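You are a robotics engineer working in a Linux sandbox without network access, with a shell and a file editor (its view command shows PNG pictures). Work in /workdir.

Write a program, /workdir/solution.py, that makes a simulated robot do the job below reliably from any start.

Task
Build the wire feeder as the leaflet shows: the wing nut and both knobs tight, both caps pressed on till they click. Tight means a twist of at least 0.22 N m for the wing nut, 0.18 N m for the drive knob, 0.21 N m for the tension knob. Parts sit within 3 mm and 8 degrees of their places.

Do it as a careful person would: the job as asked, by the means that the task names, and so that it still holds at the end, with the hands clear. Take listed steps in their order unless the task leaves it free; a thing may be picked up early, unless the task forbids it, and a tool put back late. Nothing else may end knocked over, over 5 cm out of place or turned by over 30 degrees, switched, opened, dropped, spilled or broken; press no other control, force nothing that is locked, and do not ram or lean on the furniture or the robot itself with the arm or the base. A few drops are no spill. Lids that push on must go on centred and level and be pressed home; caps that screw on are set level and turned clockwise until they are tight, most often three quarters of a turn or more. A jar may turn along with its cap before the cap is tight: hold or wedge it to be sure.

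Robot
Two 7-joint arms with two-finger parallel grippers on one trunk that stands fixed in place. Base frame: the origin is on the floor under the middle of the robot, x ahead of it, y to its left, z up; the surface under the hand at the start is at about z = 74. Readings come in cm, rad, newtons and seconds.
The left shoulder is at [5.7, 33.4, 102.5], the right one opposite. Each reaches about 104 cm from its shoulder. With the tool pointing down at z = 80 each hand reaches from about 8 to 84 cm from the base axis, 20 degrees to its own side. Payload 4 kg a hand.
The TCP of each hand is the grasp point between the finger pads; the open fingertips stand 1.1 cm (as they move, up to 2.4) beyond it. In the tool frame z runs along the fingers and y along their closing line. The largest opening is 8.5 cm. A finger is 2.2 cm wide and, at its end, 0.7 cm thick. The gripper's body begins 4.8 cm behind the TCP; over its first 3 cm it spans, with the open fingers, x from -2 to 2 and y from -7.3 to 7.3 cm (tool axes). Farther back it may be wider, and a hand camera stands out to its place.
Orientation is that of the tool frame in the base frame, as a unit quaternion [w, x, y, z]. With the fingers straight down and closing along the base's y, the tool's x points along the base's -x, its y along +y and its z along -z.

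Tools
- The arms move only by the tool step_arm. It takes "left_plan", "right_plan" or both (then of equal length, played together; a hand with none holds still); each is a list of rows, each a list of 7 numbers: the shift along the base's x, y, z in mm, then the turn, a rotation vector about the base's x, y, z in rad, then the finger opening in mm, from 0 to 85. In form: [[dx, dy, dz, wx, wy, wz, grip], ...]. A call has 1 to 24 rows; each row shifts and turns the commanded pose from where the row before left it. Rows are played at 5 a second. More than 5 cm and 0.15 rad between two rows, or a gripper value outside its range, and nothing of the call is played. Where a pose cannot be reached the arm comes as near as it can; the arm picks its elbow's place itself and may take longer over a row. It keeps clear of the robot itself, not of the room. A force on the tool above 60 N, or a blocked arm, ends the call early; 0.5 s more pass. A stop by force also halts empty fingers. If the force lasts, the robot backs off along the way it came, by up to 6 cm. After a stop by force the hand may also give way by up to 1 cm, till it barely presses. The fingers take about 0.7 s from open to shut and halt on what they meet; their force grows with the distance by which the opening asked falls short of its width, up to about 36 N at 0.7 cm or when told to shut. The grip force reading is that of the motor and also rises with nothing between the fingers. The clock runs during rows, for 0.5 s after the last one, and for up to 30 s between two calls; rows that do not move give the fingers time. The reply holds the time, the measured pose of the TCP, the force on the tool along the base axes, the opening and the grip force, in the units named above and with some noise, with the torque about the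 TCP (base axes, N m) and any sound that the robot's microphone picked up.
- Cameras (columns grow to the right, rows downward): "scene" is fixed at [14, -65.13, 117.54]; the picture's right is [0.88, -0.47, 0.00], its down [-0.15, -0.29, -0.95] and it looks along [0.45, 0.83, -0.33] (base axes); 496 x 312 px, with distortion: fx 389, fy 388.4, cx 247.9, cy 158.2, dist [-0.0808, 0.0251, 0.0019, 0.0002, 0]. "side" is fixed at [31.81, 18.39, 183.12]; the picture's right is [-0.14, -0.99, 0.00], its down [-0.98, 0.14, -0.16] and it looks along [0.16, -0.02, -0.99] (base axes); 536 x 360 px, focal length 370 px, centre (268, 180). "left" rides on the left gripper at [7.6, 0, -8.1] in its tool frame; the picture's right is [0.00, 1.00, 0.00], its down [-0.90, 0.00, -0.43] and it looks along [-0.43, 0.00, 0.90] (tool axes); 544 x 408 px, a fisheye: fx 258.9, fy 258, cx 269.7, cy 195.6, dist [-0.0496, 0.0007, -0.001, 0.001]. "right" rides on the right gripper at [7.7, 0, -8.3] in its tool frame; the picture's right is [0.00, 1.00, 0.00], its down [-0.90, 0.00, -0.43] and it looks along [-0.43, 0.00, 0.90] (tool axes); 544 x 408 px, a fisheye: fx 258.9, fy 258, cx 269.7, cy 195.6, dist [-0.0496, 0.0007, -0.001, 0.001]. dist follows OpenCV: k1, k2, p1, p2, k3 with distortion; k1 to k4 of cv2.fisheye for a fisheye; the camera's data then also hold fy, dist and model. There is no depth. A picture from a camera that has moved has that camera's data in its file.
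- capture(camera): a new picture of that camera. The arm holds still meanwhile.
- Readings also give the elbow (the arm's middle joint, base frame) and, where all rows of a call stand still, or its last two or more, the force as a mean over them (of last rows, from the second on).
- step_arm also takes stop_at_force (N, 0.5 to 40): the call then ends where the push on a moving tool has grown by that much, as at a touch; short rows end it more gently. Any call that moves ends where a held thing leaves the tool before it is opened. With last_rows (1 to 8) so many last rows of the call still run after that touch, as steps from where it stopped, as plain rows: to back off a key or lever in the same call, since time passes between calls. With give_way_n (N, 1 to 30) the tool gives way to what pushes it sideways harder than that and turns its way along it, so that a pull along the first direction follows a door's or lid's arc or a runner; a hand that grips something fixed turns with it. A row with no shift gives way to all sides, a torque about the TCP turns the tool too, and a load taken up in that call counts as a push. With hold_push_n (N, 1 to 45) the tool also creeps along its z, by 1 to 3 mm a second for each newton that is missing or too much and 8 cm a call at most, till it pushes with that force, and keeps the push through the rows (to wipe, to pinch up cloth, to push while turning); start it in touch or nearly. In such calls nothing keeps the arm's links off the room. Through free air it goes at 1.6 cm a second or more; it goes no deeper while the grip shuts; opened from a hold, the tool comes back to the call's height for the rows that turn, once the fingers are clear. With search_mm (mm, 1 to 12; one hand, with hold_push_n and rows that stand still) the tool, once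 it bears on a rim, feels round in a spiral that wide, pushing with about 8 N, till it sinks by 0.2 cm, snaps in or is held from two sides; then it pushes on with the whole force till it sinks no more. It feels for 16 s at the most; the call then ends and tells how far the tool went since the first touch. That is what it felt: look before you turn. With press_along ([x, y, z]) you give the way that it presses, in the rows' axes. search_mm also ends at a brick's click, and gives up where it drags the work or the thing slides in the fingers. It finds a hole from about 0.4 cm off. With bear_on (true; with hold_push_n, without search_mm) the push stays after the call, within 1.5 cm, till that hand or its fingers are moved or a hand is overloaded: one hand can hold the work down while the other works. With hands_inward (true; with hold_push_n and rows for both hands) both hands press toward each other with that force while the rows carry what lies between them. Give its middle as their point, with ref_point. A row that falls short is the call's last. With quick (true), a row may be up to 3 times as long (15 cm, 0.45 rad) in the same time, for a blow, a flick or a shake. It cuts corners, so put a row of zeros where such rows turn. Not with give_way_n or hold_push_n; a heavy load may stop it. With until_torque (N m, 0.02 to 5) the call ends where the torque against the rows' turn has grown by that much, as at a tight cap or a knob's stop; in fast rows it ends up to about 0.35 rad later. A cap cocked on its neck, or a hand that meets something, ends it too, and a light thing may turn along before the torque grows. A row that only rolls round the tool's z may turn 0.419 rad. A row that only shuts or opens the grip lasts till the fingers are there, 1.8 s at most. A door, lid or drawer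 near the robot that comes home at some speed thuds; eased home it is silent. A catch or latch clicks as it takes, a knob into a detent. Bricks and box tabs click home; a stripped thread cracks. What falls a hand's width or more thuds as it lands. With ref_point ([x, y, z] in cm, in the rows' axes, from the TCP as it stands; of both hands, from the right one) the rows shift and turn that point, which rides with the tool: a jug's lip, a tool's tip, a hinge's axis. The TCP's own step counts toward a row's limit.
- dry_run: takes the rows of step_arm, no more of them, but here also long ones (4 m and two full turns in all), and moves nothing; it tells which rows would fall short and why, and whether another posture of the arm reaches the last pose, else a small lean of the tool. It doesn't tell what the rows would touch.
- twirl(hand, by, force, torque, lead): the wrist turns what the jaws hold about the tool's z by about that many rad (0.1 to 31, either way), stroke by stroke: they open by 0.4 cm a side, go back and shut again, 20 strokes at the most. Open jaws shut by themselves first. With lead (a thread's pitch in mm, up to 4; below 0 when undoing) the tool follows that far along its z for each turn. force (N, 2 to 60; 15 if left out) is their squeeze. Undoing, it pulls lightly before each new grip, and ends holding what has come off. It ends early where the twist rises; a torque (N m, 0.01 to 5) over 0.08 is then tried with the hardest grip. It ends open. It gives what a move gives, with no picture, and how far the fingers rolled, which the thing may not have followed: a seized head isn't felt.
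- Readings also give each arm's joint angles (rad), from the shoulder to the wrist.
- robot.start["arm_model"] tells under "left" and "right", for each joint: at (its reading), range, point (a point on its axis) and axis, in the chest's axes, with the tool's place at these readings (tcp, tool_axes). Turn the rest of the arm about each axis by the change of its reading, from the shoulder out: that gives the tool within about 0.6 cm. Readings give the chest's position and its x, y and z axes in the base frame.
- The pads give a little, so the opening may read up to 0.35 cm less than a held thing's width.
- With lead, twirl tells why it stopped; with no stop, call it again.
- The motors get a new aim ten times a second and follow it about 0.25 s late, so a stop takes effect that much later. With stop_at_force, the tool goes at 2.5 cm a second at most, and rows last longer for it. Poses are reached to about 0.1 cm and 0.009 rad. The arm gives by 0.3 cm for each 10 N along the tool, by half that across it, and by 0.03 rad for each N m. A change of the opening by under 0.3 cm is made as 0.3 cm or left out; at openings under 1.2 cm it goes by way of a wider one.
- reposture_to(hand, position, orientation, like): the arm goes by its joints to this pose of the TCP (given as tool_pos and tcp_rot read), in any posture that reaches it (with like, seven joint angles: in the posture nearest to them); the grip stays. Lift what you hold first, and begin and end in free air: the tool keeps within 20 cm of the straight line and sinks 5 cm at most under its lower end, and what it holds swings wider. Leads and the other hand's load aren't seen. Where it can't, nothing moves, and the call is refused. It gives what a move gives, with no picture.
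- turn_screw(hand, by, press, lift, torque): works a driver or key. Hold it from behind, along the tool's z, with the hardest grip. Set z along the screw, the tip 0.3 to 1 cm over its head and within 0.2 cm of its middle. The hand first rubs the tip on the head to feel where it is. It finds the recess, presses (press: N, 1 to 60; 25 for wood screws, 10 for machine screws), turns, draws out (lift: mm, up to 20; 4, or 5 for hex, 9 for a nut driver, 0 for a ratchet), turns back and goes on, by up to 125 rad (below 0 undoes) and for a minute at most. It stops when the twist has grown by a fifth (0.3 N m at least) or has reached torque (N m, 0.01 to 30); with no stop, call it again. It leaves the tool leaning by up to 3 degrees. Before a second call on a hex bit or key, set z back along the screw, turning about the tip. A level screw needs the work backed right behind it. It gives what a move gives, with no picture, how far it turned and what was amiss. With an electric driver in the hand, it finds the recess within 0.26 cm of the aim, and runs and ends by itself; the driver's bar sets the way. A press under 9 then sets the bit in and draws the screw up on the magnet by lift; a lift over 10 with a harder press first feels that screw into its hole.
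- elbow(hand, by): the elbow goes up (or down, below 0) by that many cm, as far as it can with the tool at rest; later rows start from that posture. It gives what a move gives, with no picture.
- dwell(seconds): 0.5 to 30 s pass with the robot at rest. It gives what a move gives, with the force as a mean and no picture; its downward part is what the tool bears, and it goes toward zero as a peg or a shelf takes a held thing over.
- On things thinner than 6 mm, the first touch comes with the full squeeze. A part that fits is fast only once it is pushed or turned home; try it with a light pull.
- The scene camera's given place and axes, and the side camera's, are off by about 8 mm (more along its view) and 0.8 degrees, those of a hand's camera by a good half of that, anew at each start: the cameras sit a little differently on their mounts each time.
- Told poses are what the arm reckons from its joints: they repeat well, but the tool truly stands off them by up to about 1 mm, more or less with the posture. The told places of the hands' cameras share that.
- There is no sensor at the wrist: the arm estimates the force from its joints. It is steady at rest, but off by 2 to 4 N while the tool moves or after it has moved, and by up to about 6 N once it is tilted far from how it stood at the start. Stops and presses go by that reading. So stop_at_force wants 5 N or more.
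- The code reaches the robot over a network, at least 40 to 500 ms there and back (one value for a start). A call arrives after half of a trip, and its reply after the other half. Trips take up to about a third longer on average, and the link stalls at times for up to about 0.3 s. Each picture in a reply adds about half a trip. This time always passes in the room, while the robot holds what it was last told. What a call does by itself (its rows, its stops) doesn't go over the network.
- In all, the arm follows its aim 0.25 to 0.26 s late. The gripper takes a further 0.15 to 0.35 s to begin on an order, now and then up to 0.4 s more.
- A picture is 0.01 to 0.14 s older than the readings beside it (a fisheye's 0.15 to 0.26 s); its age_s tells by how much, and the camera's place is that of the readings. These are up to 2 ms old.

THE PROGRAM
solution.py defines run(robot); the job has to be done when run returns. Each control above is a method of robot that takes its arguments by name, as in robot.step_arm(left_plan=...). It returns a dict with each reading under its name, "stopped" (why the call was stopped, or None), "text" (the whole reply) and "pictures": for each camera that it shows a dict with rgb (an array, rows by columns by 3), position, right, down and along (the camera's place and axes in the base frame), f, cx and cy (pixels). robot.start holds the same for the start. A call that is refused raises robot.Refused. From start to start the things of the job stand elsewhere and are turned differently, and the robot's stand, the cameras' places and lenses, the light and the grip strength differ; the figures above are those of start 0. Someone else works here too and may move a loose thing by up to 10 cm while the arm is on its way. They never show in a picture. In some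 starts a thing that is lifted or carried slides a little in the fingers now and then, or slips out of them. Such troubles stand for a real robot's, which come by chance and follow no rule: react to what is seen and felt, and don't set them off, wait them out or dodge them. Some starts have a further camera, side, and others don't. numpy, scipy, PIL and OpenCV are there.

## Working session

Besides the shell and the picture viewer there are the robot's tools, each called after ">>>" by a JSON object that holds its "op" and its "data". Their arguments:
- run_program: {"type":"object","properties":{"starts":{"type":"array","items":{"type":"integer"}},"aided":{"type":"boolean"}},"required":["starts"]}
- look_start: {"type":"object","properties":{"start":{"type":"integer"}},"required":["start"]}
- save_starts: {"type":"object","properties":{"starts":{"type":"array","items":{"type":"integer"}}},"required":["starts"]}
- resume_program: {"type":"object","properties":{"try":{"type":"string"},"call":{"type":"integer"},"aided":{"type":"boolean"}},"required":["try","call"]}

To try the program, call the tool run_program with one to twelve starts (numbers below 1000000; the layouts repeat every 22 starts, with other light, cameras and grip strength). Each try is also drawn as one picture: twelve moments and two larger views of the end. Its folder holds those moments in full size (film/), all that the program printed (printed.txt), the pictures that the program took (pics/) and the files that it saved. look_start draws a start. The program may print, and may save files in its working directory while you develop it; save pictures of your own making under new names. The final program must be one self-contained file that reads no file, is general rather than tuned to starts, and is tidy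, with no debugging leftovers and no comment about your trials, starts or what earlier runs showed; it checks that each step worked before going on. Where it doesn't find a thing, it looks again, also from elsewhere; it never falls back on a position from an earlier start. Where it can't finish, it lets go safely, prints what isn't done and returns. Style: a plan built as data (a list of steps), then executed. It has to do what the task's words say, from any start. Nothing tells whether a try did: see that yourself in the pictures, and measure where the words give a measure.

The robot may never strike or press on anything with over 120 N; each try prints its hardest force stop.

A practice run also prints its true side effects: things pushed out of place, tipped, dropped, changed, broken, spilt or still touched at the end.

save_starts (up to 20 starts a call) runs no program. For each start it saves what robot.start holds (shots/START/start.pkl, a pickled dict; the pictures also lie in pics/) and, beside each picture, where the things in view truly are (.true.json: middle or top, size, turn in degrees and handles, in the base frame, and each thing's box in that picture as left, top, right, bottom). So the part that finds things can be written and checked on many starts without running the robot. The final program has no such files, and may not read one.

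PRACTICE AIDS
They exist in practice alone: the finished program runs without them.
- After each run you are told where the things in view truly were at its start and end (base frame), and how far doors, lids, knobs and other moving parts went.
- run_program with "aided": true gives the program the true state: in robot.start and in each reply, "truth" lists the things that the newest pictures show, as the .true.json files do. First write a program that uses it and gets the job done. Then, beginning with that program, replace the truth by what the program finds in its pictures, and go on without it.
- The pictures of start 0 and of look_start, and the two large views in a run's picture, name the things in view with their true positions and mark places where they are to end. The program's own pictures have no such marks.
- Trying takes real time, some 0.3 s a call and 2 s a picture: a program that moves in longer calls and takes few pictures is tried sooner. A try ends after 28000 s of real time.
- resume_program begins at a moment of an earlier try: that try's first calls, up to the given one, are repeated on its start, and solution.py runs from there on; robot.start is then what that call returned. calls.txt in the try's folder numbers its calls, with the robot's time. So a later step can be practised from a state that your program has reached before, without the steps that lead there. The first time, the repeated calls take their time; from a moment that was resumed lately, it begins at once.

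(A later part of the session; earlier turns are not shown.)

```bash
cd /workdir; ls; ls src dev; wc -l src/*; cat dev/mk.sh; cat dev/ed.py; cat dev/log.sh
```

```text
__pycache__
data
dev
dump.py
dump.txt
pics
runs
shots
solution.py
src
start0
dev:
__pycache__
cal0.pkl
cal1.pkl
cal1.py
cal2.py
cam.py
ed.py
geo.py
hand.py
leaf.py
lib.py
log.sh
mk.sh
mv.py
mv2.py
parts.py
pics.py
pins.py
t_cal.py
t_dim.py
t_fail.py
t_fing.py
t_match.py
t_nut.py
t_plan.py
t_plate.py
t_survey.py
v1.py
v2.py
v3.py

src:
a_head.py
b_shapes.py
c_vision.py
d_bench.py
e_hand.py
f_plan.py
g_build.py
z_debug.py
   62 src/a_head.py
  262 src/b_shapes.py
  284 src/c_vision.py
  169 src/d_bench.py
  203 src/e_hand.py
  242 src/f_plan.py
  376 src/g_build.py
   92 src/z_debug.py
 1690 total
#!/bin/bash
cd /workdir; if [ "$1" = final ]; then cat src/[a-y]_*.py > solution.py; else cat src/*.py > solution.py; fi; python3 -m py_compile solution.py && wc -l solution.py
import re
def sub(f,a,b,n=1):
    f='/workdir/src/'+f+'.py'; s=open(f).read(); assert a in s,(f,a); open(f,'w').write(s.replace(a,b,n))
def span(f,a,b,new):
    f='/workdir/src/'+f+'.py'; s=open(f).read(); i=s.index(a); j=s.index(b,i+1) if b else len(s); open(f,'w').write(s[:i]+new+s[j:])
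#!/bin/bash
# log.sh RUN START [from pattern] [width]
sed -e 's/np.float64//g; s/array//g; s/step_arm //; s/stop_at_force/saf/; s/hold_push_n/push/; s/  */ /g; s/[()]//g' /workdir/runs/$1_start$2/log.txt | grep -vE 'dry:|saf|RAISED' | sed -n "/${3:-.}/,\$p" | cut -c1-${4:-170}
```

```bash
cd /workdir; cat src/a_head.py src/b_shapes.py
```

```text
"""Builds the wire feeder of the leaflet from the loose parts on the table.

Lengths are in cm, forces in N, torques in N m and angles in degrees. A pose is a 4 x 4 matrix.
"""
from dataclasses import dataclass, replace
from functools import cached_property, lru_cache
from itertools import groupby, islice

import cv2
import numpy as np
from scipy.ndimage import gaussian_filter1d, maximum_filter1d
from scipy.optimize import least_squares, linear_sum_assignment
from scipy.spatial import ConvexHull
from scipy.spatial.transform import Rotation

TABLE = 74.0          # height of the table top
PLATE = 4.8           # height of the feeder's top plate over the table


class Trouble(Exception):
    """A step did not work out as it should."""


# ---------------------------------------------------------------- poses

def shift(x=0.0, y=0.0, z=0.0):
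    pose = np.eye(4)
    pose[:3, 3] = x, y, z
    return pose


def turn(x=0.0, y=0.0, z=0.0):
    """A turn by this rotation vector."""
    pose = np.eye(4)
    pose[:3, :3] = cv2.Rodrigues(np.radians([x, y, z]))[0]
    return pose


def inverse(pose):
    return np.linalg.inv(pose)


def carried(pose, points):
    return np.asarray(points) @ pose[:3, :3].T + pose[:3, 3]


def heading(pose):
    """The turn about the vertical of a pose whose y axis is level."""
    return np.degrees(np.arctan2(-pose[0, 1], pose[1, 1]))


def wrapped(angle, period=360):
    return (angle + period / 2) % period - period / 2


def length(vector):
    return np.linalg.norm(vector, axis=-1)


def unit(vector):
    return vector / (length(vector)[..., None] + 1e-12)


# ---------------------------------------------------------------- shapes

def ring(radius, z, x=0.0, y=0.0):
    angle = np.radians(np.arange(0, 360, 12))
    return np.c_[x + radius * np.cos(angle), y + radius * np.sin(angle), np.full(len(angle), z)]


def turned(*profile, at=(0.0, 0.0)):
    """Corners of a solid of revolution; the profile lists (radius, height)."""
    return np.vstack([ring(radius, z, *at) for radius, z in profile])


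def cylinder(radius, bottom, top, at=(0.0, 0.0)):
    return turned((radius, bottom), (radius, top), at=at)


def prism(outline, bottom, top):
    return np.array([(x, y, z) for z in (bottom, top) for x, y in outline], float)


def box(xs, ys, zs):
    return prism([(x, y) for x in xs for y in ys], *zs)


def square(side, z):
    return np.array([(-1, -1, 0), (1, -1, 0), (1, 1, 0), (-1, 1, 0)]) * side / 2 + (0, 0, z)


class Shape:
    """Convex solids, each given by its corners, with loops (rims of holes) drawn on their faces.

    A loop runs anticlockwise when seen from outside.
    """

    def __init__(self, solids, loops=(), spacing=0.15):
        self.solids, self.loops, self.spacing = solids, loops, spacing
        self.corners = np.vstack(solids)
        self.middle = (self.corners.min(0) + self.corners.max(0)) / 2
        self.size = np.sort(np.ptp(self.corners, axis=0))[::-1]
        self.hulls = [ConvexHull(solid) for solid in solids]
        self.planes = [np.unique(hull.equations.round(6), axis=0) for hull in self.hulls]

    def contains(self, points):
        return np.any([(points @ p[:, :3].T + p[:, 3]).max(1) < -0.01 for p in self.planes], axis=0)

    def hides(self, points, eye, margin=-0.02):
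        """Which points lie behind this shape, grown by the margin, as seen from the eye."""
        hidden = np.zeros(len(points), bool)
        for planes in self.planes:
            outside = points @ planes[:, :3].T + planes[:, 3] - margin
            rate = (eye - points) @ planes[:, :3].T + 1e-12
            crossing = -outside / rate
            enter = np.where(rate < 0, crossing, 0).max(1).clip(0)
            hidden |= enter < np.where(rate > 0, crossing, 1).min(1).clip(None, 1)
        return hidden

    def along_lines(self, lines):
        samples = []
        for a, b, *normals in lines:
            count = max(1, round(length(b - a) / self.spacing))
            samples += [(a + (b - a) * (i + 0.5) / count, unit(b - a), *normals) for i in range(count)]
        return np.array(samples).reshape(-1, 4, 3)

    @cached_property
    def wires(self):
        """For each solid: points along its edges, with their directions and the normals of the two faces."""
        wires = []
        for hull in self.hulls:
            normals = hull.equations[:, :3]
            wires.append(self.along_lines([(*hull.points[np.delete(hull.simplices[i], k)], normals[i], normals[j])
                                           for i, others in enumerate(hull.neighbors) for k, j in enumerate(others)
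                                           if i < j and normals[i] @ normals[j] < 0.9999]))
        return wires

    @cached_property
    def skins(self):
        """For each solid: its corners and points along its edges."""
        return [np.vstack([solid, wire[:, 0]]) if len(solid) < 30 else solid for solid, wire in zip(self.solids, self.wires)]

    @cached_property
    def edges(self):
        """The wires that lie on the outside and the loops, with marks for sharp edges and for loops."""
        lines = []
        for loop in self.loops:
            normal = unit(np.cross(loop[1] - loop[0], loop[2] - loop[1]))
            lines += [(a, b, normal, normal) for a, b in zip(loop, np.roll(loop, 1, 0))]
        point, along, first, second = np.vstack([*self.wires, self.along_lines(lines)]).transpose(1, 0, 2)
        step, cosine = 0.05 * (first - second), (first * second).sum(1)
        flush = (self.contains(point + step) | self.contains(point - step)) & (cosine < 0.5)
        flush &= ~self.contains(point + 0.05 * (first + second))
        keep = ~flush & ~self.contains(point)
        return point[keep], along[keep], first[keep], second[keep], cosine[keep] < 0.75, cosine[keep] > 0.9999

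    def outline(self, eye):
        """Points and directions of the edges that show from the eye, and which of them belong to loops."""
        point, along, first, second, sharp, looped = self.edges
        sight = eye - point
        facing = (sight * first).sum(1) > 0, (sight * second).sum(1) > 0
        shown = np.flatnonzero(np.where(sharp | looped, facing[0] | facing[1], facing[0] != facing[1]))
        shown = shown[~self.hides(point[shown], eye)]
        return point[shown], along[shown], looped[shown]


ANY_WAY, ALONG_Y, ALONG_X = tuple(range(0, 360, 15)), (0, 180), (90, 270)     # yaws of the tool over a hold


@dataclass(frozen=True)
class Hold:
    """A place where the fingers may take a part."""
    width: float          # between the fingers
    tip: float            # height of the fingertips over what the part rests on
    yaws: tuple = ANY_WAY
    at: tuple = (0, 0)
    asides: tuple = (0,)  # how far the part may sit from the middle of the pads
    steep: float = 60     # the hand's pitch at which the pads' lower corners have come right under the place


@dataclass(eq=False)
class Part:
    """A part in its own frame: z runs up its bore from the face that it rests on."""
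    name: str
    shape: Shape
    tint: tuple           # its colour: logarithms of red over green and of blue over green
    holds: list           # it is fitted by the first; the others serve to move it on the table
    period: float = 0     # it looks the same after this turn about z; 0 if it is round
    tumbles: tuple = ()   # the other ways in which it can lie: its tilt, and its roll about its own z

    def resting(self, attitude):
        """The part, turned like this and set on a surface at height 0."""
        return shift(z=-carried(attitude, self.shape.corners)[:, 2].min()) @ attitude

    @cached_property
    def attitudes(self):
        """Upright comes first; in the others its top is tipped toward -x."""
        return [self.resting(turn(y=-tilt) @ turn(z=roll)) for tilt, roll in ((0, 0), *self.tumbles)]

    def attitude_near(self, pose):
        return max(self.attitudes, key=lambda attitude: attitude[2, :3] @ pose[2, :3])

    def middle(self, pose):
        return carried(pose, self.shape.middle)


def washer_shape(radius, height, bore, *more):
    loops = [ring(r, height) for r in (bore, *more)] + [ring(r, 0)[::-1] for r in (bore, *more)]
    return Shape([cylinder(radius, 0, height)], loops)


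def knob_shape(stem, head, neck, height, bore):
    return Shape([cylinder(stem, 0, neck), cylinder(head, neck, height)], [ring(bore, height), ring(bore, 0)[::-1]])


def cap_shape(radius, height, bore):
    dome = turned((radius, 0), (radius, height - 0.35), (0.85 * radius, height - 0.17), (0.5 * radius, height - 0.04),
                  (0.1, height))
    return Shape([dome], [ring(bore, 0)[::-1]])


def guide_shape(*spout):
    """A block with a round spout; its profile lists (radius, x)."""
    tube = carried(shift(z=1.6) @ turn(y=90), turned(*spout))
    return Shape([box((-1.1, 1.1), (-0.8, 0.8), (0, 2.6)), tube], [square(0.85, 0)[::-1]])


def wing_nut_shape():
    wing = prism([(0.7, 0.1), (0.8, 0.1), (1.8, 1.05), (1.8, 1.8), (1.6, 2.0), (1.3, 2.0), (0.7, 1.1)], -0.15, 0.15)
    wings = [carried(turn(z=angle) @ turn(x=90), wing) for angle in (90, -90)]
    return Shape([cylinder(0.8, 0, 1.1), *wings], [ring(0.43, 1.1), ring(0.43, 0)[::-1]], 0.1)


def arm_shape():
    """The origin lies in the hole for the stud; the hole for the pivot pin lies along -x."""
    bar = prism([(-9.8, -0.8), (-9.5, -1.1), (0.8, -1.1), (1.1, -0.8), (1.1, 0.8), (0.8, 1.1), (-9.5, 1.1),
                 (-9.8, 0.8)], 0, 1)
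    tab = prism([(-6.7, -1.1), (-5.5, -3.8), (-4.9, -4.3), (-4.1, -4.3), (-3.5, -3.8), (-2.3, -1.1)], 0, 1)
    return Shape([bar, tab, cylinder(0.5, 1, 3, at=(-4.5, -3.3))], [ring(0.44, 1), ring(0.44, 1, x=-8.7)], 0.25)


def spool_shape():
    solids = [cylinder(5, 0, 0.4), cylinder(4.4, 0.4, 4), cylinder(5, 4, 4.4), cylinder(1.7, 4.4, 5.8)]
    return Shape(solids, [ring(4.2, 4.4), ring(2.2, 4.4), ring(0.85, 5.8)], 0.4)


def roll_shape():
    return Shape([turned((1.48, 0), (1.48, 1.1), (1.42, 1.2))], [square(0.85, 1.2), square(0.85, 0)[::-1]], 0.1)


ON_EDGE = ((90, 0),)
CAP_TUMBLES = ((90, 0), (180, 0))
KNOB_TUMBLES = ((66, 0), (90, 0), (180, 0))
GUIDE_TUMBLES = ((90, 90), (90, -90), (180, 0))
NUT_TUMBLES = ((90, 0), (90, 19), (90, -19), (123, 0), (180, 0))

DISC = Part('brake disc', washer_shape(2.2, 1.0, 0.85), (0.34, -0.33), [Hold(4.4, 0.15)], 0, ON_EDGE)
SPOOL = Part('spool', spool_shape(), (0.04, -0.04), [Hold(3.4, 4.65)])
WASHER = Part('spool washer', washer_shape(1.8, 1.0, 0.48), (-0.57, -0.43), [Hold(3.6, 0.15)], 0, ON_EDGE)
SPRING = Part('brake spring', washer_shape(0.86, 2.0, 0.67), (0.05, -0.08), [Hold(1.75, 0.5)], 0, ON_EDGE)
WING_NUT = Part('wing nut', wing_nut_shape(), (0.03, -0.06), [Hold(1.6, 0.3, ALONG_X)], 180, NUT_TUMBLES)
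INLET = Part('inlet guide', guide_shape((0.3, -1.1), (0.75, -2.5)), (0.02, -0.07),
             [Hold(1.6, 1.0, ALONG_Y), Hold(3.6, 0.6, ALONG_X, (-0.7, 0))], 360, (*GUIDE_TUMBLES, (90, 180)))
OUTLET = Part('outlet guide', guide_shape((0.5, 1.1), (0.5, 2.1), (0.25, 2.9)), (0.2, -0.7),
              [Hold(1.6, 1.0, ALONG_Y), Hold(4.0, 0.6, ALONG_X, (0.9, 0))], 360, (*GUIDE_TUMBLES, (90, 0)))
SPACER = Part('shaft spacer', washer_shape(1.1, 1.0, 0.66), (-0.19, 0.34), [Hold(2.2, 0.15)], 0, ON_EDGE)
ROLL = Part('drive roll', roll_shape(), (0.0, 0.0), [Hold(3.0, 0.15)], 90, ON_EDGE)
DRIVE_KNOB = Part('drive knob', knob_shape(0.72, 1.3, 1.4, 2.8, 0.37), (0.0, 0.0), [Hold(2.6, 1.3)], 0, KNOB_TUMBLES)
ARM = Part('pressure arm', arm_shape(), (0.21, -1.0),
           [Hold(2.2, 0.15, ALONG_Y, (-0.5, 0)), Hold(2.2, 0.15, ALONG_Y, (-8.3, 0)),
            Hold(1.0, 1.3, at=(-4.5, -3.3))], 360)
ROLLER = Part('pressure roller', washer_shape(1.45, 1.2, 0.57, 1.19), (0.3, -0.08),
              [Hold(2.9, 0.15, asides=(0.7, -0.7))], 0, ON_EDGE)
PIVOT_CAP = Part('pivot cap', cap_shape(1.0, 1.55, 0.4), (-0.05, 0.05), [Hold(2.0, 0.15)], 0, CAP_TUMBLES)
ROLLER_CAP = Part('roller cap', cap_shape(0.85, 1.4, 0.5), (-0.74, 0.0), [Hold(1.7, 0.15)], 0, CAP_TUMBLES)
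TENSION_KNOB = Part('tension knob', knob_shape(0.85, 1.6, 1.55, 3.0, 0.45), (0.9, -0.09), [Hold(3.2, 1.4)], 0, KNOB_TUMBLES)
PARTS = (DISC, SPOOL, WASHER, SPRING, WING_NUT, INLET, OUTLET, SPACER, ROLL, DRIVE_KNOB, ARM, ROLLER, PIVOT_CAP,
         ROLLER_CAP, TENSION_KNOB)

# The feeder's frame: the origin is in the middle of its top plate, and the wire runs along x.
SPINDLE, INLET_PEG, OUTLET_PEG = (-7.5, 0), (2.8, 0), (11.2, 0)
SHAFT, PIVOT_PIN, ROLLER_PIN, STUD = (7.0, -1.55), (2.8, 4.85), (7.0, 1.55), (11.5, 4.85)
TOP_PLATE = Shape([box((-13.78, 13.78), (-6.97, 6.97), (-0.01, 0))], spacing=0.7)
PINS = Shape([cylinder(0.77, 0, 6.7, SPINDLE), cylinder(0.39, 6.7, 11.2, SPINDLE), cylinder(0.6, 0, 1, SHAFT),
              cylinder(0.4, 1, 3.3, SHAFT), cylinder(0.4, 0, 1.9, PIVOT_PIN), cylinder(0.38, 0, 2.4, STUD),
              box((2.4, 3.2), (-0.4, 0.4), (0, 0.85)), box((10.8, 11.6), (-0.4, 0.4), (0, 0.85))], spacing=0.3)
HOUSING = Shape([box((-14, 14), (-7.2, 7.2), (-PLATE, 0))], spacing=1.0)


def fingertip(opening):
    """How far the fingertips stand beyond the TCP; they swing on links as they open."""
    return np.sqrt(5.71 ** 2 - (opening / 2 - 0.55) ** 2) - 3.25


@lru_cache(maxsize=None)
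def finger_shape(opening):
    """Both fingers with their links, in the tool frame."""
    inner, tip = opening / 2, fingertip(opening)
    pad = np.vstack([box((-1.1, 1.1), (inner, inner + 0.75), (tip - 1, tip)),
                     box((-1.1, 1.1), (inner, inner + 1.4), (tip - 3.8, tip - 1))])
    link = np.vstack([box((-1.4, 1.4), (inner, inner + 2.3), (tip - 4.6, tip - 3.8)),
                      box((-1.9, 1.9), (1, min(7.3, inner + 4.6)), (-7.5, -5.8))])
    return Shape([solid * (1, side, 1) for solid in (pad, link) for side in (1, -1)], spacing=0.4)


def pad_edges(opening):
    """Points and directions of those edges of the finger pads that stand out in a hand's picture."""
    inner, tip = opening / 2, fingertip(opening)
    path = np.array([(-1, inner, tip - 3.2), (-1, inner, tip), (1, inner, tip), (1, inner + 0.75, tip)])
    samples = [((a + (b - a) * part) * (1, side, 1), unit(b - a) * (1, side, 1))
               for side in (1, -1) for a, b in zip(path, path[1:]) for part in np.linspace(0.25, 0.75, 6)]
    return np.array(samples).transpose(1, 0, 2)


PALM = Shape([box((-2, 2), (-4.3, 4.3), (-10, -4.8))])
HAND = Shape([*PALM.solids, box((-4, 4), (-4, 4), (-31, -10)), box((-5.6, -2), (-3, 3), (-11.8, -8.2)),
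              box((2, 9.6), (-1.6, 1.6), (-11.5, -7.5)), box((2, 7.6), (-4.5, 4.5), (-16, -13.8))], spacing=1.0)


@lru_cache(maxsize=None)
def hand_points(opening):
    """Points all over the hand, in the tool frame."""
    palm = [(x, y, -4.8) for x in np.linspace(-2, 2, 9) for y in np.linspace(-4, 4, 17)]
    return np.vstack([*finger_shape(opening).skins, *HAND.skins, palm])
```

```bash
cd /workdir; cat src/c_vision.py src/d_bench.py
```

```text
# ---------------------------------------------------------------- vision

WOOD_TINT = np.array([0.18, -0.31])     # the table is the colour reference in every picture
FINGER_ROW = 225                        # the gripper fills the picture below this row
SLIDE, LIFT, SPIN, LEAN = (0, 1), (2,), (5,), (3, 4)     # freedoms of a fit


def nudge(change):
    return shift(*change[:3]) @ turn(*change[3:])


def nudged(pose, change, pivot):
    """The pose, moved by a shift and a turn (base axes) about the pivot."""
    return shift(*pivot) @ nudge(change) @ shift(*-pivot) @ pose


class View:
    """A picture of a hand's fisheye camera, with the tool's pose and opening at that moment."""

    def __init__(self, picture, tool, opening, mount):
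        self.rgb, self.tool, self.opening = np.asarray(picture['rgb']), tool, opening
        self.focal, self.centre = np.array([picture['f'], picture['fy']]), np.array([picture['cx'], picture['cy']])
        self.dist = np.array(picture['dist'], float)
        axes = np.transpose([picture[key] for key in ('right', 'down', 'along')])
        self.told = shift(*picture['position'])
        self.told[:3, :3] = Rotation.from_matrix(axes).as_matrix()
        self.mounted(mount)

    def mounted(self, mount):
        """Corrects the told place of the camera by how it sits on its mount."""
        self.camera = self.told @ nudge(mount)
        self.eye = self.camera[:3, 3]
        return self

    def project(self, points):
        local = (np.asarray(points) - self.eye) @ self.camera[:3, :3]
        radius = length(local[..., :2]) + 1e-12
        angle = np.arctan2(radius, local[..., 2])
        bent = angle * np.polyval([*self.dist[::-1], 1], angle ** 2)
        return local[..., :2] * (bent / radius)[..., None] * self.focal + self.centre

    def back_project(self, pixel, z):
        flat = cv2.fisheye.undistortPoints(((pixel - self.centre) / self.focal)[None, None], np.eye(3), self.dist)
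        ray = self.camera[:3, :3] @ [*flat[0, 0], 1]
        return self.eye + ray * (z - self.eye[2]) / min(ray[2], -0.01)

    def scale(self, point):
        """Pixels to a centimetre."""
        return self.focal[0] / length(point - self.eye)

    def in_frame(self, pixels, last_row=400):
        row = pixels[..., 1]
        return (length(pixels - self.centre) < 0.98 * self.focal[0]) & (row > 3) & (row < last_row)

    @staticmethod
    def sample(image, pixels):
        pixels = pixels.astype(np.float32)
        return cv2.remap(image, pixels[..., 0], pixels[..., 1], cv2.INTER_LINEAR)

    @cached_property
    def tones(self):
        """For each pixel: its tint, and its brightness over the table's, as logarithms."""
        smooth = cv2.GaussianBlur(self.rgb.astype(np.float32), (0, 0), 0.8)
        red, green, blue = np.log(smooth + 6).transpose(2, 0, 1)
        tones = np.dstack([red - green, blue - green, green])
        wood = (length(tones[..., :2] - WOOD_TINT) < 0.2) & (green > 3.8) & (smooth[..., 0] < 245)
        if wood.sum() > 500:
            tones -= np.median(tones[wood], axis=0) - (*WOOD_TINT, 0)
        glaring = (smooth[..., 0] > 245) & (smooth[..., 2] < 238) & (tones[..., 1] < -0.08)
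        tones[glaring, 0] = tones[glaring, 0].clip(WOOD_TINT[0])
        glaring &= smooth[..., 1] > 245
        tones[glaring, 1] = tones[glaring, 1].clip(None, WOOD_TINT[1])
        return tones

    @cached_property
    def things(self):
        """1 where the picture shows something other than bare table."""
        differs = length((self.tones[..., :2] - WOOD_TINT) / (0.09, 0.14)) > 1
        return cv2.morphologyEx(differs.astype(np.uint8), cv2.MORPH_OPEN, np.ones((2, 2)))

    @cached_property
    def slopes(self):
        smooth = cv2.GaussianBlur(np.log(self.rgb.astype(np.float32) + 30), (0, 0), 0.7)
        mixed = np.dstack([smooth.mean(2), 1.5 * (smooth[..., 0] - smooth[..., 1]), 1.5 * (smooth[..., 2] - smooth[..., 1])])
        return [cv2.Sobel(mixed, cv2.CV_32F, *order, scale=1 / 8) for order in ((1, 0), (0, 1))]

    @cached_property
    def light(self):
        return (self.rgb.astype(np.float32) / 255) ** 2.2

    def pixels_and_normals(self, pose, point, along):
        pixel = self.project(carried(pose, point))
        return pixel, unit(self.project(carried(pose, point + 0.01 * along)) - pixel)[:, ::-1] * (1, -1)

    def edges_of(self, shape, pose, others=()):
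        """The shape's edge points that show, with their pixels, their normals in the picture and their loop marks."""
        point, along, looped = shape.outline(carried(inverse(pose), self.eye))
        pixel, normal = self.pixels_and_normals(pose, point, along)
        point, shown = carried(pose, point), self.in_frame(pixel)
        for other, place in [(finger_shape(round(self.opening, 1)), self.tool), (PALM, self.tool), *others]:
            back = inverse(place)
            shown &= ~other.hides(carried(back, point), carried(back, self.eye), 0.1)
        return point[shown], pixel[shown], normal[shown], looped[shown]

    def edge_strength(self, pixel, normal, offsets=np.zeros((1, 2))):
        """How clearly, from 0 to 1, each of these edge points shows in the picture at each offset."""
        dx, dy = (self.sample(slope, pixel + offsets[:, None]) for slope in self.slopes)
        nx, ny = normal[:, :1], normal[:, 1:]
        across = (length(dx * nx + dy * ny) - length(dy * nx - dx * ny)).clip(0)
        return across / (across + 0.035)

    def nearest_edges(self, pixel, normal, reach):
        """Where the picture's edges cross these normals, and which ones were found."""
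        steps = np.arange(-reach - 1.5, reach + 1.51, 0.25)
        line = pixel[:, None] + normal[:, None] * steps[:, None]
        tangent = normal[:, None, ::-1] * (1, -1)
        profile = sum(self.sample(self.light, line + side * tangent) for side in (-0.7, 0, 0.7)) / 3
        slope = length(gaussian_filter1d(profile, 2.5, axis=1, order=1)) * 4
        left, middle, right = slope[:, 5:-7], slope[:, 6:-6], slope[:, 7:-5]
        peaks = (middle >= left) & (middle > right)
        best = (peaks * middle / (1 + (steps[6:-6] / reach) ** 2)).argmax(1)
        left, middle, right, found = (a[np.arange(len(pixel)), best] for a in (left, middle, right, peaks))
        offset = steps[6:-6][best] + 0.125 * ((left - right) / (left - 2 * middle + right - 1e-9)).clip(-1, 1)
        return pixel + normal * offset[:, None], found & (middle > 0.03 * profile.mean((1, 2)) + 0.002)

    def fit(self, shape, pose, freedoms, others=(), reaches=(3, 2, 1.5, 1.5), stiffness=0.3):
        """Moves the shape by these freedoms till its edges lie on the picture's."""
        basis = np.eye(6)[list(freedoms)] * (1, 1, 1, 20, 20, 20)
        start, total = pose, np.zeros(len(basis))
        pivot = carried(pose, shape.middle)
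        for reach in reaches:
            point, pixel, normal, _ = self.edges_of(shape, pose, others)
            if len(point) < 8:
                break
            target, found = self.nearest_edges(pixel, normal, reach)
            error = ((target - pixel) * normal).sum(1)
            moved = [self.project(carried(nudged(np.eye(4), 0.01 * row, pivot), point)) for row in basis]
            rates = np.transpose([((m - pixel) * normal).sum(1) / 0.01 for m in moved])
            step = np.zeros(len(basis))
            for _ in range(6):
                weight = found / (1 + ((error - rates @ step) / (0.3 * reach)) ** 2)
                step = np.linalg.solve(rates.T * weight @ rates + stiffness * np.eye(len(basis)),
                                       rates.T * weight @ error - stiffness * total)
            total += step
            pose = nudged(start, total @ basis, pivot)
        return pose

    def silhouette(self, shape, pose):
        mask = np.zeros(self.rgb.shape[:2], np.uint8)
        for skin in shape.skins:
            hull = cv2.convexHull((self.project(carried(pose, skin)) * 16).astype(np.int32))
            cv2.fillConvexPoly(mask, hull, 1, shift=4)
        return mask

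    def likeness(self, part, pose, others=()):
        """From 0 to 1: how well the part's edges and colour agree with the picture."""
        _, pixel, normal, looped = self.edges_of(part.shape, pose, others)
        inside = self.silhouette(part.shape, pose)
        for other, place in [(finger_shape(round(self.opening, 1)), self.tool), *others]:
            inside &= 1 - self.silhouette(other, place)
        inside = cv2.erode(inside, np.ones((3, 3))) > 0
        if len(pixel) < 8 or inside.sum() < 8:
            return 0.0
        strength = self.edge_strength(pixel, normal)[0]
        clarity = np.sqrt(strength.mean() * strength[looped if looped.sum() > 8 else slice(None)].mean())
        return clarity * tint_match(part, self.tones[inside][:, :2].mean(0))

    def stands_out(self, part, pose):
        """From 0 to 1: how well the part fills a patch of something that has bare table round it."""
        inside = self.silhouette(part.shape, pose)
        if not inside.any():
            return 0.0
        gap = cv2.distanceTransform(1 - inside, cv2.DIST_L2, 3)
        around = (gap > 1.5) & (gap < 2.5 + 0.4 * self.scale(pose[:3, 3]))
        return np.sqrt(self.things[inside > 0].mean()) * (1 - self.things[around].mean())

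    def search(self, shape, poses, radius, others=(), keep=3):
        """Slides the shape over the picture from each pose; gives the likeliest poses."""
        results = []
        for pose in poses:
            _, pixel, normal, _ = self.edges_of(shape, pose, others)
            if len(pixel) < 8:
                continue
            middle = carried(pose, shape.middle)
            reach = radius * self.scale(middle)
            steps = np.linspace(-reach, reach, 2 * min(10, int(reach / 1.2) + 1) + 1)
            offsets = np.dstack(np.meshgrid(steps, steps)).reshape(-1, 2)
            every = len(pixel) // 60 + 1
            strength = self.edge_strength(pixel[::every], normal[::every], offsets).mean(1)
            moved = self.back_project(self.project(middle) + offsets[strength.argmax()], middle[2])
            results.append((strength.max(), shift(*moved - middle) @ pose))
        return [pose for _, pose in sorted(results, key=lambda result: -result[0])[:keep]]

    def score(self, part, pose):
        return self.likeness(part, pose) * self.stands_out(part, pose)

    def best_fit(self, part, poses, radius):
        """The best score and pose for a loose part within the radius of one of these poses."""
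        spins = part.period or poses[0][2, 2] < 0.99
        fits = [self.fit(part.shape, pose, SLIDE + SPIN if spins else SLIDE)
                for pose in self.search(part.shape, poses, radius)]
        return best_of((self.score(part, pose), pose) for pose in fits)

    def match(self, part, spot, attitude, radius):
        """The best score and pose for the part lying on the table near the spot in this attitude, turned any way."""
        period = part.period if abs(attitude[2, 2]) > 0.99 else 360
        poses = [turn(z=yaw) @ attitude for yaw in np.arange(0, period or 1, min(15, 80 / part.shape.size[0]))]
        return self.best_fit(part, [shift(*spot[:2] - part.middle(pose)[:2], TABLE) @ pose for pose in poses], radius)

    def covered_by(self, bodies):
        """1 where these bodies or the fingers are, or nearly."""
        masks = [self.silhouette(*body) for body in [(finger_shape(round(self.opening, 1)), self.tool), *bodies]]
        return cv2.dilate(np.max(masks, axis=0), np.ones((7, 7)))

    def patches(self, known):
        """1 where something other than table and the known bodies shows, with small holes filled."""
        closed = cv2.morphologyEx(self.things, cv2.MORPH_CLOSE, np.ones((3, 3)))
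        _, labels, stats, _ = cv2.connectedComponentsWithStats(1 - closed, connectivity=4)
        return (closed | (stats[labels, cv2.CC_STAT_AREA] < 120)) & (1 - self.covered_by(known))

    def sighting(self, pixel, inside):
        spot = self.back_project(np.array(pixel, float), TABLE + 1)
        return spot, inside.sum() / self.scale(spot) ** 2, self.tones[inside & (self.things > 0)][:, :2].mean(0)

    def blobs(self, known):
        """Place, area and tint of each patch that has bare table all round it."""
        count, labels, stats, middles = cv2.connectedComponentsWithStats(self.patches(known))
        for label in range(1, count):
            if 30 < stats[label, cv2.CC_STAT_AREA] < 20000 and self.things[labels == label].any():
                if self.in_frame(np.argwhere(labels == label)[:, ::-1], 300).all():
                    yield self.sighting(middles[label], labels == label)

    def bulges(self, known):
        """Place, area and tint of each bulge of a patch: that is how a part shows that touches something else."""
        depth = cv2.GaussianBlur(cv2.distanceTransform(self.patches(known), cv2.DIST_L2, 5), (0, 0), 1)
        for pixel in np.argwhere((depth == cv2.dilate(depth, np.ones((9, 9)))) & (depth > 3))[:, ::-1]:
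            inside = cv2.circle(np.zeros_like(self.things), pixel.tolist(), int(depth[pixel[1], pixel[0]] + 1), 1, -1) > 0
            if self.in_frame(pixel, 300) and self.things[inside].any():
                yield self.sighting(pixel, inside)


def best_of(results):
    return max(results, key=lambda result: result[0], default=(0.0, None))


def tint_match(part, tint):
    """From 0 to 1: whether this tint may be the part's, which glare can pale."""
    own = np.array(part.tint)
    strength = np.clip(tint @ own / (own @ own + 1e-6), 0.55, 1.25)
    return float(np.exp(-(length(tint - strength * own) / (0.2 + 0.1 * length(own))) ** 4))


def calibrate(views, feeder):
    """Finds how the camera sits on its mount, and the feeder's pose, from the top plate and the finger pads."""
    values = np.zeros(10)
    spread = np.array([0.3, 0.3, 0.4, 0.3, 0.3, 0.3, 1, 1, 0.02, 2])

    def placed(values):
        return feeder @ shift(*values[6:9]) @ turn(z=values[9])

    def errors(values):
        pose = placed(values)
        misses = np.concatenate([
            ((view.mounted(values[:6]).project(carried(pose if on_plate else view.tool, point)) - target) * normal).sum(1)
            for view, on_plate, point, target, normal in matches]) / (0.3 * reach)
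        return np.r_[np.sign(misses) * np.sqrt(np.log1p(misses ** 2)), values / spread]

    for stage, reach in enumerate((14, 8, 4, 3, 2, 1.5)):
        matches, pose = [], placed(values)
        for view in views:
            view.mounted(values[:6])
            point, pixel, normal, _ = view.edges_of(TOP_PLATE, pose, [(PINS, pose)])
            seen = [(True, carried(inverse(pose), point), pixel, normal, reach)]
            if stage > 2:
                point, along = pad_edges(view.opening)
                seen.append((False, point, *view.pixels_and_normals(view.tool, point, along), 1.5 * reach))
            for on_plate, point, pixel, normal, within in seen:
                if len(point):
                    target, found = view.nearest_edges(pixel, normal, within)
                    matches.append((view, on_plate, point[found], target[found], normal[found]))
        values = least_squares(errors, values, x_scale=spread, ftol=1e-4).x
    return values[:6], placed(values), np.median(np.abs(errors(values)))


# ---------------------------------------------------------------- the bench

CELL = 0.3            # of the map of the table
SURE = 0.3            # the least score at which a part counts as seen


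def settled(part, pose):
    """The pose at which the part comes to rest on the table."""
    attitude = part.attitude_near(pose)
    return shift(*pose[:2, 3], TABLE) @ turn(z=heading(pose @ inverse(attitude))) @ attitude


class Bench:
    """What is known of the table: the feeder, the loose and the fitted parts, and where it is bare."""

    def __init__(self):
        x, y = np.meshgrid(np.arange(12, 110, CELL), np.arange(-70, 70, CELL), indexing='ij')
        self.cells = np.dstack([x, y, np.full_like(x, TABLE)])
        self.bare = np.zeros(x.shape, bool)
        self.gap = np.zeros(x.shape, np.float32)     # distance to what is neither bare nor known; below 0 within it
        self.front = 0.0                             # x of the table's near edge
        self.feeder = None
        self.loose, self.fitted = {}, {}
        self.fallen = {WING_NUT}                     # parts that need not stand upright

    def attitudes(self, part):
        return part.attitudes if part in self.fallen else part.attitudes[:1]

    def cell_of(self, points):
        return (points[..., 1::-1] - self.cells[0, 0, 1::-1]) / CELL

    def assembly(self, without=()):
        """Shapes and poses of the pins and of the fitted parts but those named."""
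        fitted = [(part.shape, self.feeder @ seat) for part, seat in self.fitted.items() if part not in without]
        return [(PINS, self.feeder), *fitted]

    def bodies(self, without=()):
        """Shapes and poses of the feeder and of all parts but those named."""
        loose = [(part.shape, pose) for part, pose in self.loose.items() if part not in without]
        return [] if self.feeder is None else [(HOUSING, self.feeder), *self.assembly(without), *loose]

    def feeder_in(self, view, others=()):
        """The feeder's pose as this view shows it; it creeps a little as it is worked on."""
        others = [*self.assembly(), *others]
        pose = view.fit(TOP_PLATE, self.feeder, SLIDE + SPIN, others, reaches=(6, 3, 2, 1.5), stiffness=100)
        change = np.r_[(pose - self.feeder)[:3, 3], 0, 0, wrapped(heading(pose) - heading(self.feeder))]
        self.feeder = nudged(self.feeder, change / 2, self.feeder[:3, 3])
        return pose

    def find_feeder(self, views):
        """The rough pose of the top plate, which may be off by half a turn; None if it does not show."""
        votes = np.zeros(self.bare.shape)
        for view in views:
            pixel = view.project(self.cells + (0, 0, PLATE))
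            tones = view.sample(view.tones, pixel)
            pale = (length(tones[..., :2]) < 0.17) & (tones[..., 2] > -0.25)
            votes += view.in_frame(pixel, FINGER_ROW) * np.where(pale, 1, -1)
        plate = cv2.morphologyEx((votes > 0).astype(np.uint8), cv2.MORPH_OPEN, np.ones((7, 7)))
        found = []
        for contour in cv2.findContours(plate, cv2.RETR_EXTERNAL, cv2.CHAIN_APPROX_SIMPLE)[0]:
            corners = cv2.boxPoints(cv2.minAreaRect(contour))[:, ::-1] * CELL + self.cells[0, 0, :2]
            short, long = sorted(np.diff(corners[:3], axis=0), key=length)
            pose = shift(*corners.mean(0), TABLE + PLATE) @ turn(z=np.degrees(np.arctan2(long[1], long[0])))
            found.append((4 - length([length(long), length(short)] - TOP_PLATE.size[:2]), pose))
        margin, pose = best_of(found)
        return pose if margin > 0 else None

    def map(self, views, centre=None, radius=16):
        """Notes where these views show bare table and where something unknown."""
        area = np.ones_like(self.bare) if centre is None else length(self.cells[..., :2] - centre[:2]) < radius
        cells = self.cells[area]
        seen, bare = np.zeros((2, len(cells)), bool)
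        for view in views:
            known = view.covered_by(self.bodies())
            pixel = view.project(cells)
            valid = view.in_frame(pixel, FINGER_ROW)
            column, row = pixel[valid].round().astype(int).T
            seen[valid] |= known[row, column] == 0
            bare[valid] |= view.things[row, column] == 0
        self.bare[area] = bare | (self.bare[area] & ~seen)
        covered = np.zeros(self.bare.shape, np.uint8)
        for shape, pose in self.bodies():
            for solid in shape.solids:
                cv2.fillConvexPoly(covered, cv2.convexHull(self.cell_of(carried(pose, solid)).round().astype(np.int32)), 1)
        self.bare |= cv2.dilate(covered, np.ones((5, 5))) > 0
        first = cv2.morphologyEx(self.bare.astype(np.uint8), cv2.MORPH_OPEN, np.ones((9, 9))).argmax(0)
        self.front = self.cells[int(np.median(first)), 0, 0]
        floor = np.arange(len(self.bare))[:, None] < np.minimum(first, np.median(first) + 10)
        other = cv2.morphologyEx((~self.bare & ~floor).astype(np.uint8), cv2.MORPH_OPEN, np.ones((3, 3)))
        self.gap = CELL * (cv2.distanceTransform(1 - other, cv2.DIST_L2, 5) - cv2.distanceTransform(other, cv2.DIST_L2, 5))

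    def sight(self, views):
        """Finds the loose parts anew in these views."""
        self.loose = {}
        for patches in (View.blobs, View.bulges):
            parts = [part for part in PARTS if part not in self.fitted and part not in self.loose]
            if parts:
                self.loose |= self.tell_apart(parts, [(view, *blob) for view in views for blob in patches(view, self.bodies())])

    def tell_apart(self, parts, blobs):
        """Gives the poses of those of the parts that are among the blobs."""
        patches = []
        for blob in sorted(blobs, key=lambda blob: -blob[0].scale(blob[1])):
            near = [patch for patch in patches if length(patch[0][1] - blob[1]) < 1.2 + 0.3 * np.sqrt(patch[0][2])]
            if near:
                near[0].append(blob)
            else:
                patches.append([blob])
        scores, poses = np.zeros((len(parts), len(patches))), {}
        for i, part in enumerate(parts):
            for j, patch in enumerate(patches):
                alike = [(view, spot) for view, spot, area, tint in patch
                         if 0.2 < area / part.shape.size[:2].prod() < 2 and tint_match(part, tint) > 0.15]
                if alike:
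                    scores[i, j], poses[i, j] = best_of(self.agreed(part, attitude, alike[:4]) for attitude in self.attitudes(part))
        scores[scores < 0.8 * SURE] = 0
        return {parts[i]: poses[i, j] for i, j in zip(*linear_sum_assignment(-scores)) if scores[i, j]}

    @staticmethod
    def agreed(part, attitude, sightings):
        """Score and pose of the part in this attitude from the first view, checked in the others."""
        view, spot = sightings[0]
        score, pose = view.match(part, spot, attitude, 0.8 + 0.15 * part.shape.size[0])
        if score < 0.5 * SURE or len(sightings) == 1:
            return 0.8 * score, pose
        scores = [score]
        for view, _ in sightings[1:]:
            again = view.fit(part.shape, pose, SLIDE, reaches=(4, 2, 1.5))
            scores.append(view.score(part, again) / (1 + (length(again[:3, 3] - pose[:3, 3]) / 0.5) ** 2))
        return (score + np.mean(scores[1:])) / 2, pose

    def columns(self, without):
        """Each known solid as an upright column: its middle, radius, side planes and top."""
        for shape, pose in self.bodies(without):
            for solid in shape.solids:
                points = carried(pose, solid)
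                middle = points[:, :2].mean(0)
                yield middle, length(points[:, :2] - middle).max(), ConvexHull(points[:, :2]).equations, points[:, 2].max()


class Room:
    """A snapshot of the bench that tells how near points come to the things on it."""

    def __init__(self, bench, without=()):
        self.bench, self.columns = bench, list(bench.columns(without))

    def neighbours(self, points, within):
        """For each thing: the points' level distances from it and their heights over it."""
        cell = self.bench.cell_of(points).round().astype(int).clip(0, np.array(self.bench.gap.shape[::-1]) - 1)
        gap = self.bench.gap[cell[:, 1], cell[:, 0]]
        yield gap, points[:, 2] - TABLE - np.clip(3.5 - 2.2 * gap, 3.5, 15)      # the wider, the taller it may be
        low, high = points[:, :2].min(0) - within, points[:, :2].max(0) + within
        for middle, radius, sides, top in self.columns:
            if (middle + radius > low).all() and (middle - radius < high).all():
                near = points[length(points[:, :2] - middle) < radius + within]
                yield (near[:, :2] @ sides[:, :2].T + sides[:, 2]).max(1), near[:, 2] - top

    def clearance(self, points, enough):
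        """The least level distance to anything that is as high as the points."""
        if points[:, 2].min() < TABLE:
            return -1.0
        return min(distance[height < 0.1].min(initial=enough) for distance, height in self.neighbours(points, enough))

    def lift(self, points, margin):
        """How far the points have to rise to pass over everything with this margin."""
        lowest = min(height[distance < margin].min(initial=np.inf) for distance, height in self.neighbours(points, margin))
        return margin - min(lowest, points[:, 2].min() - TABLE)
```

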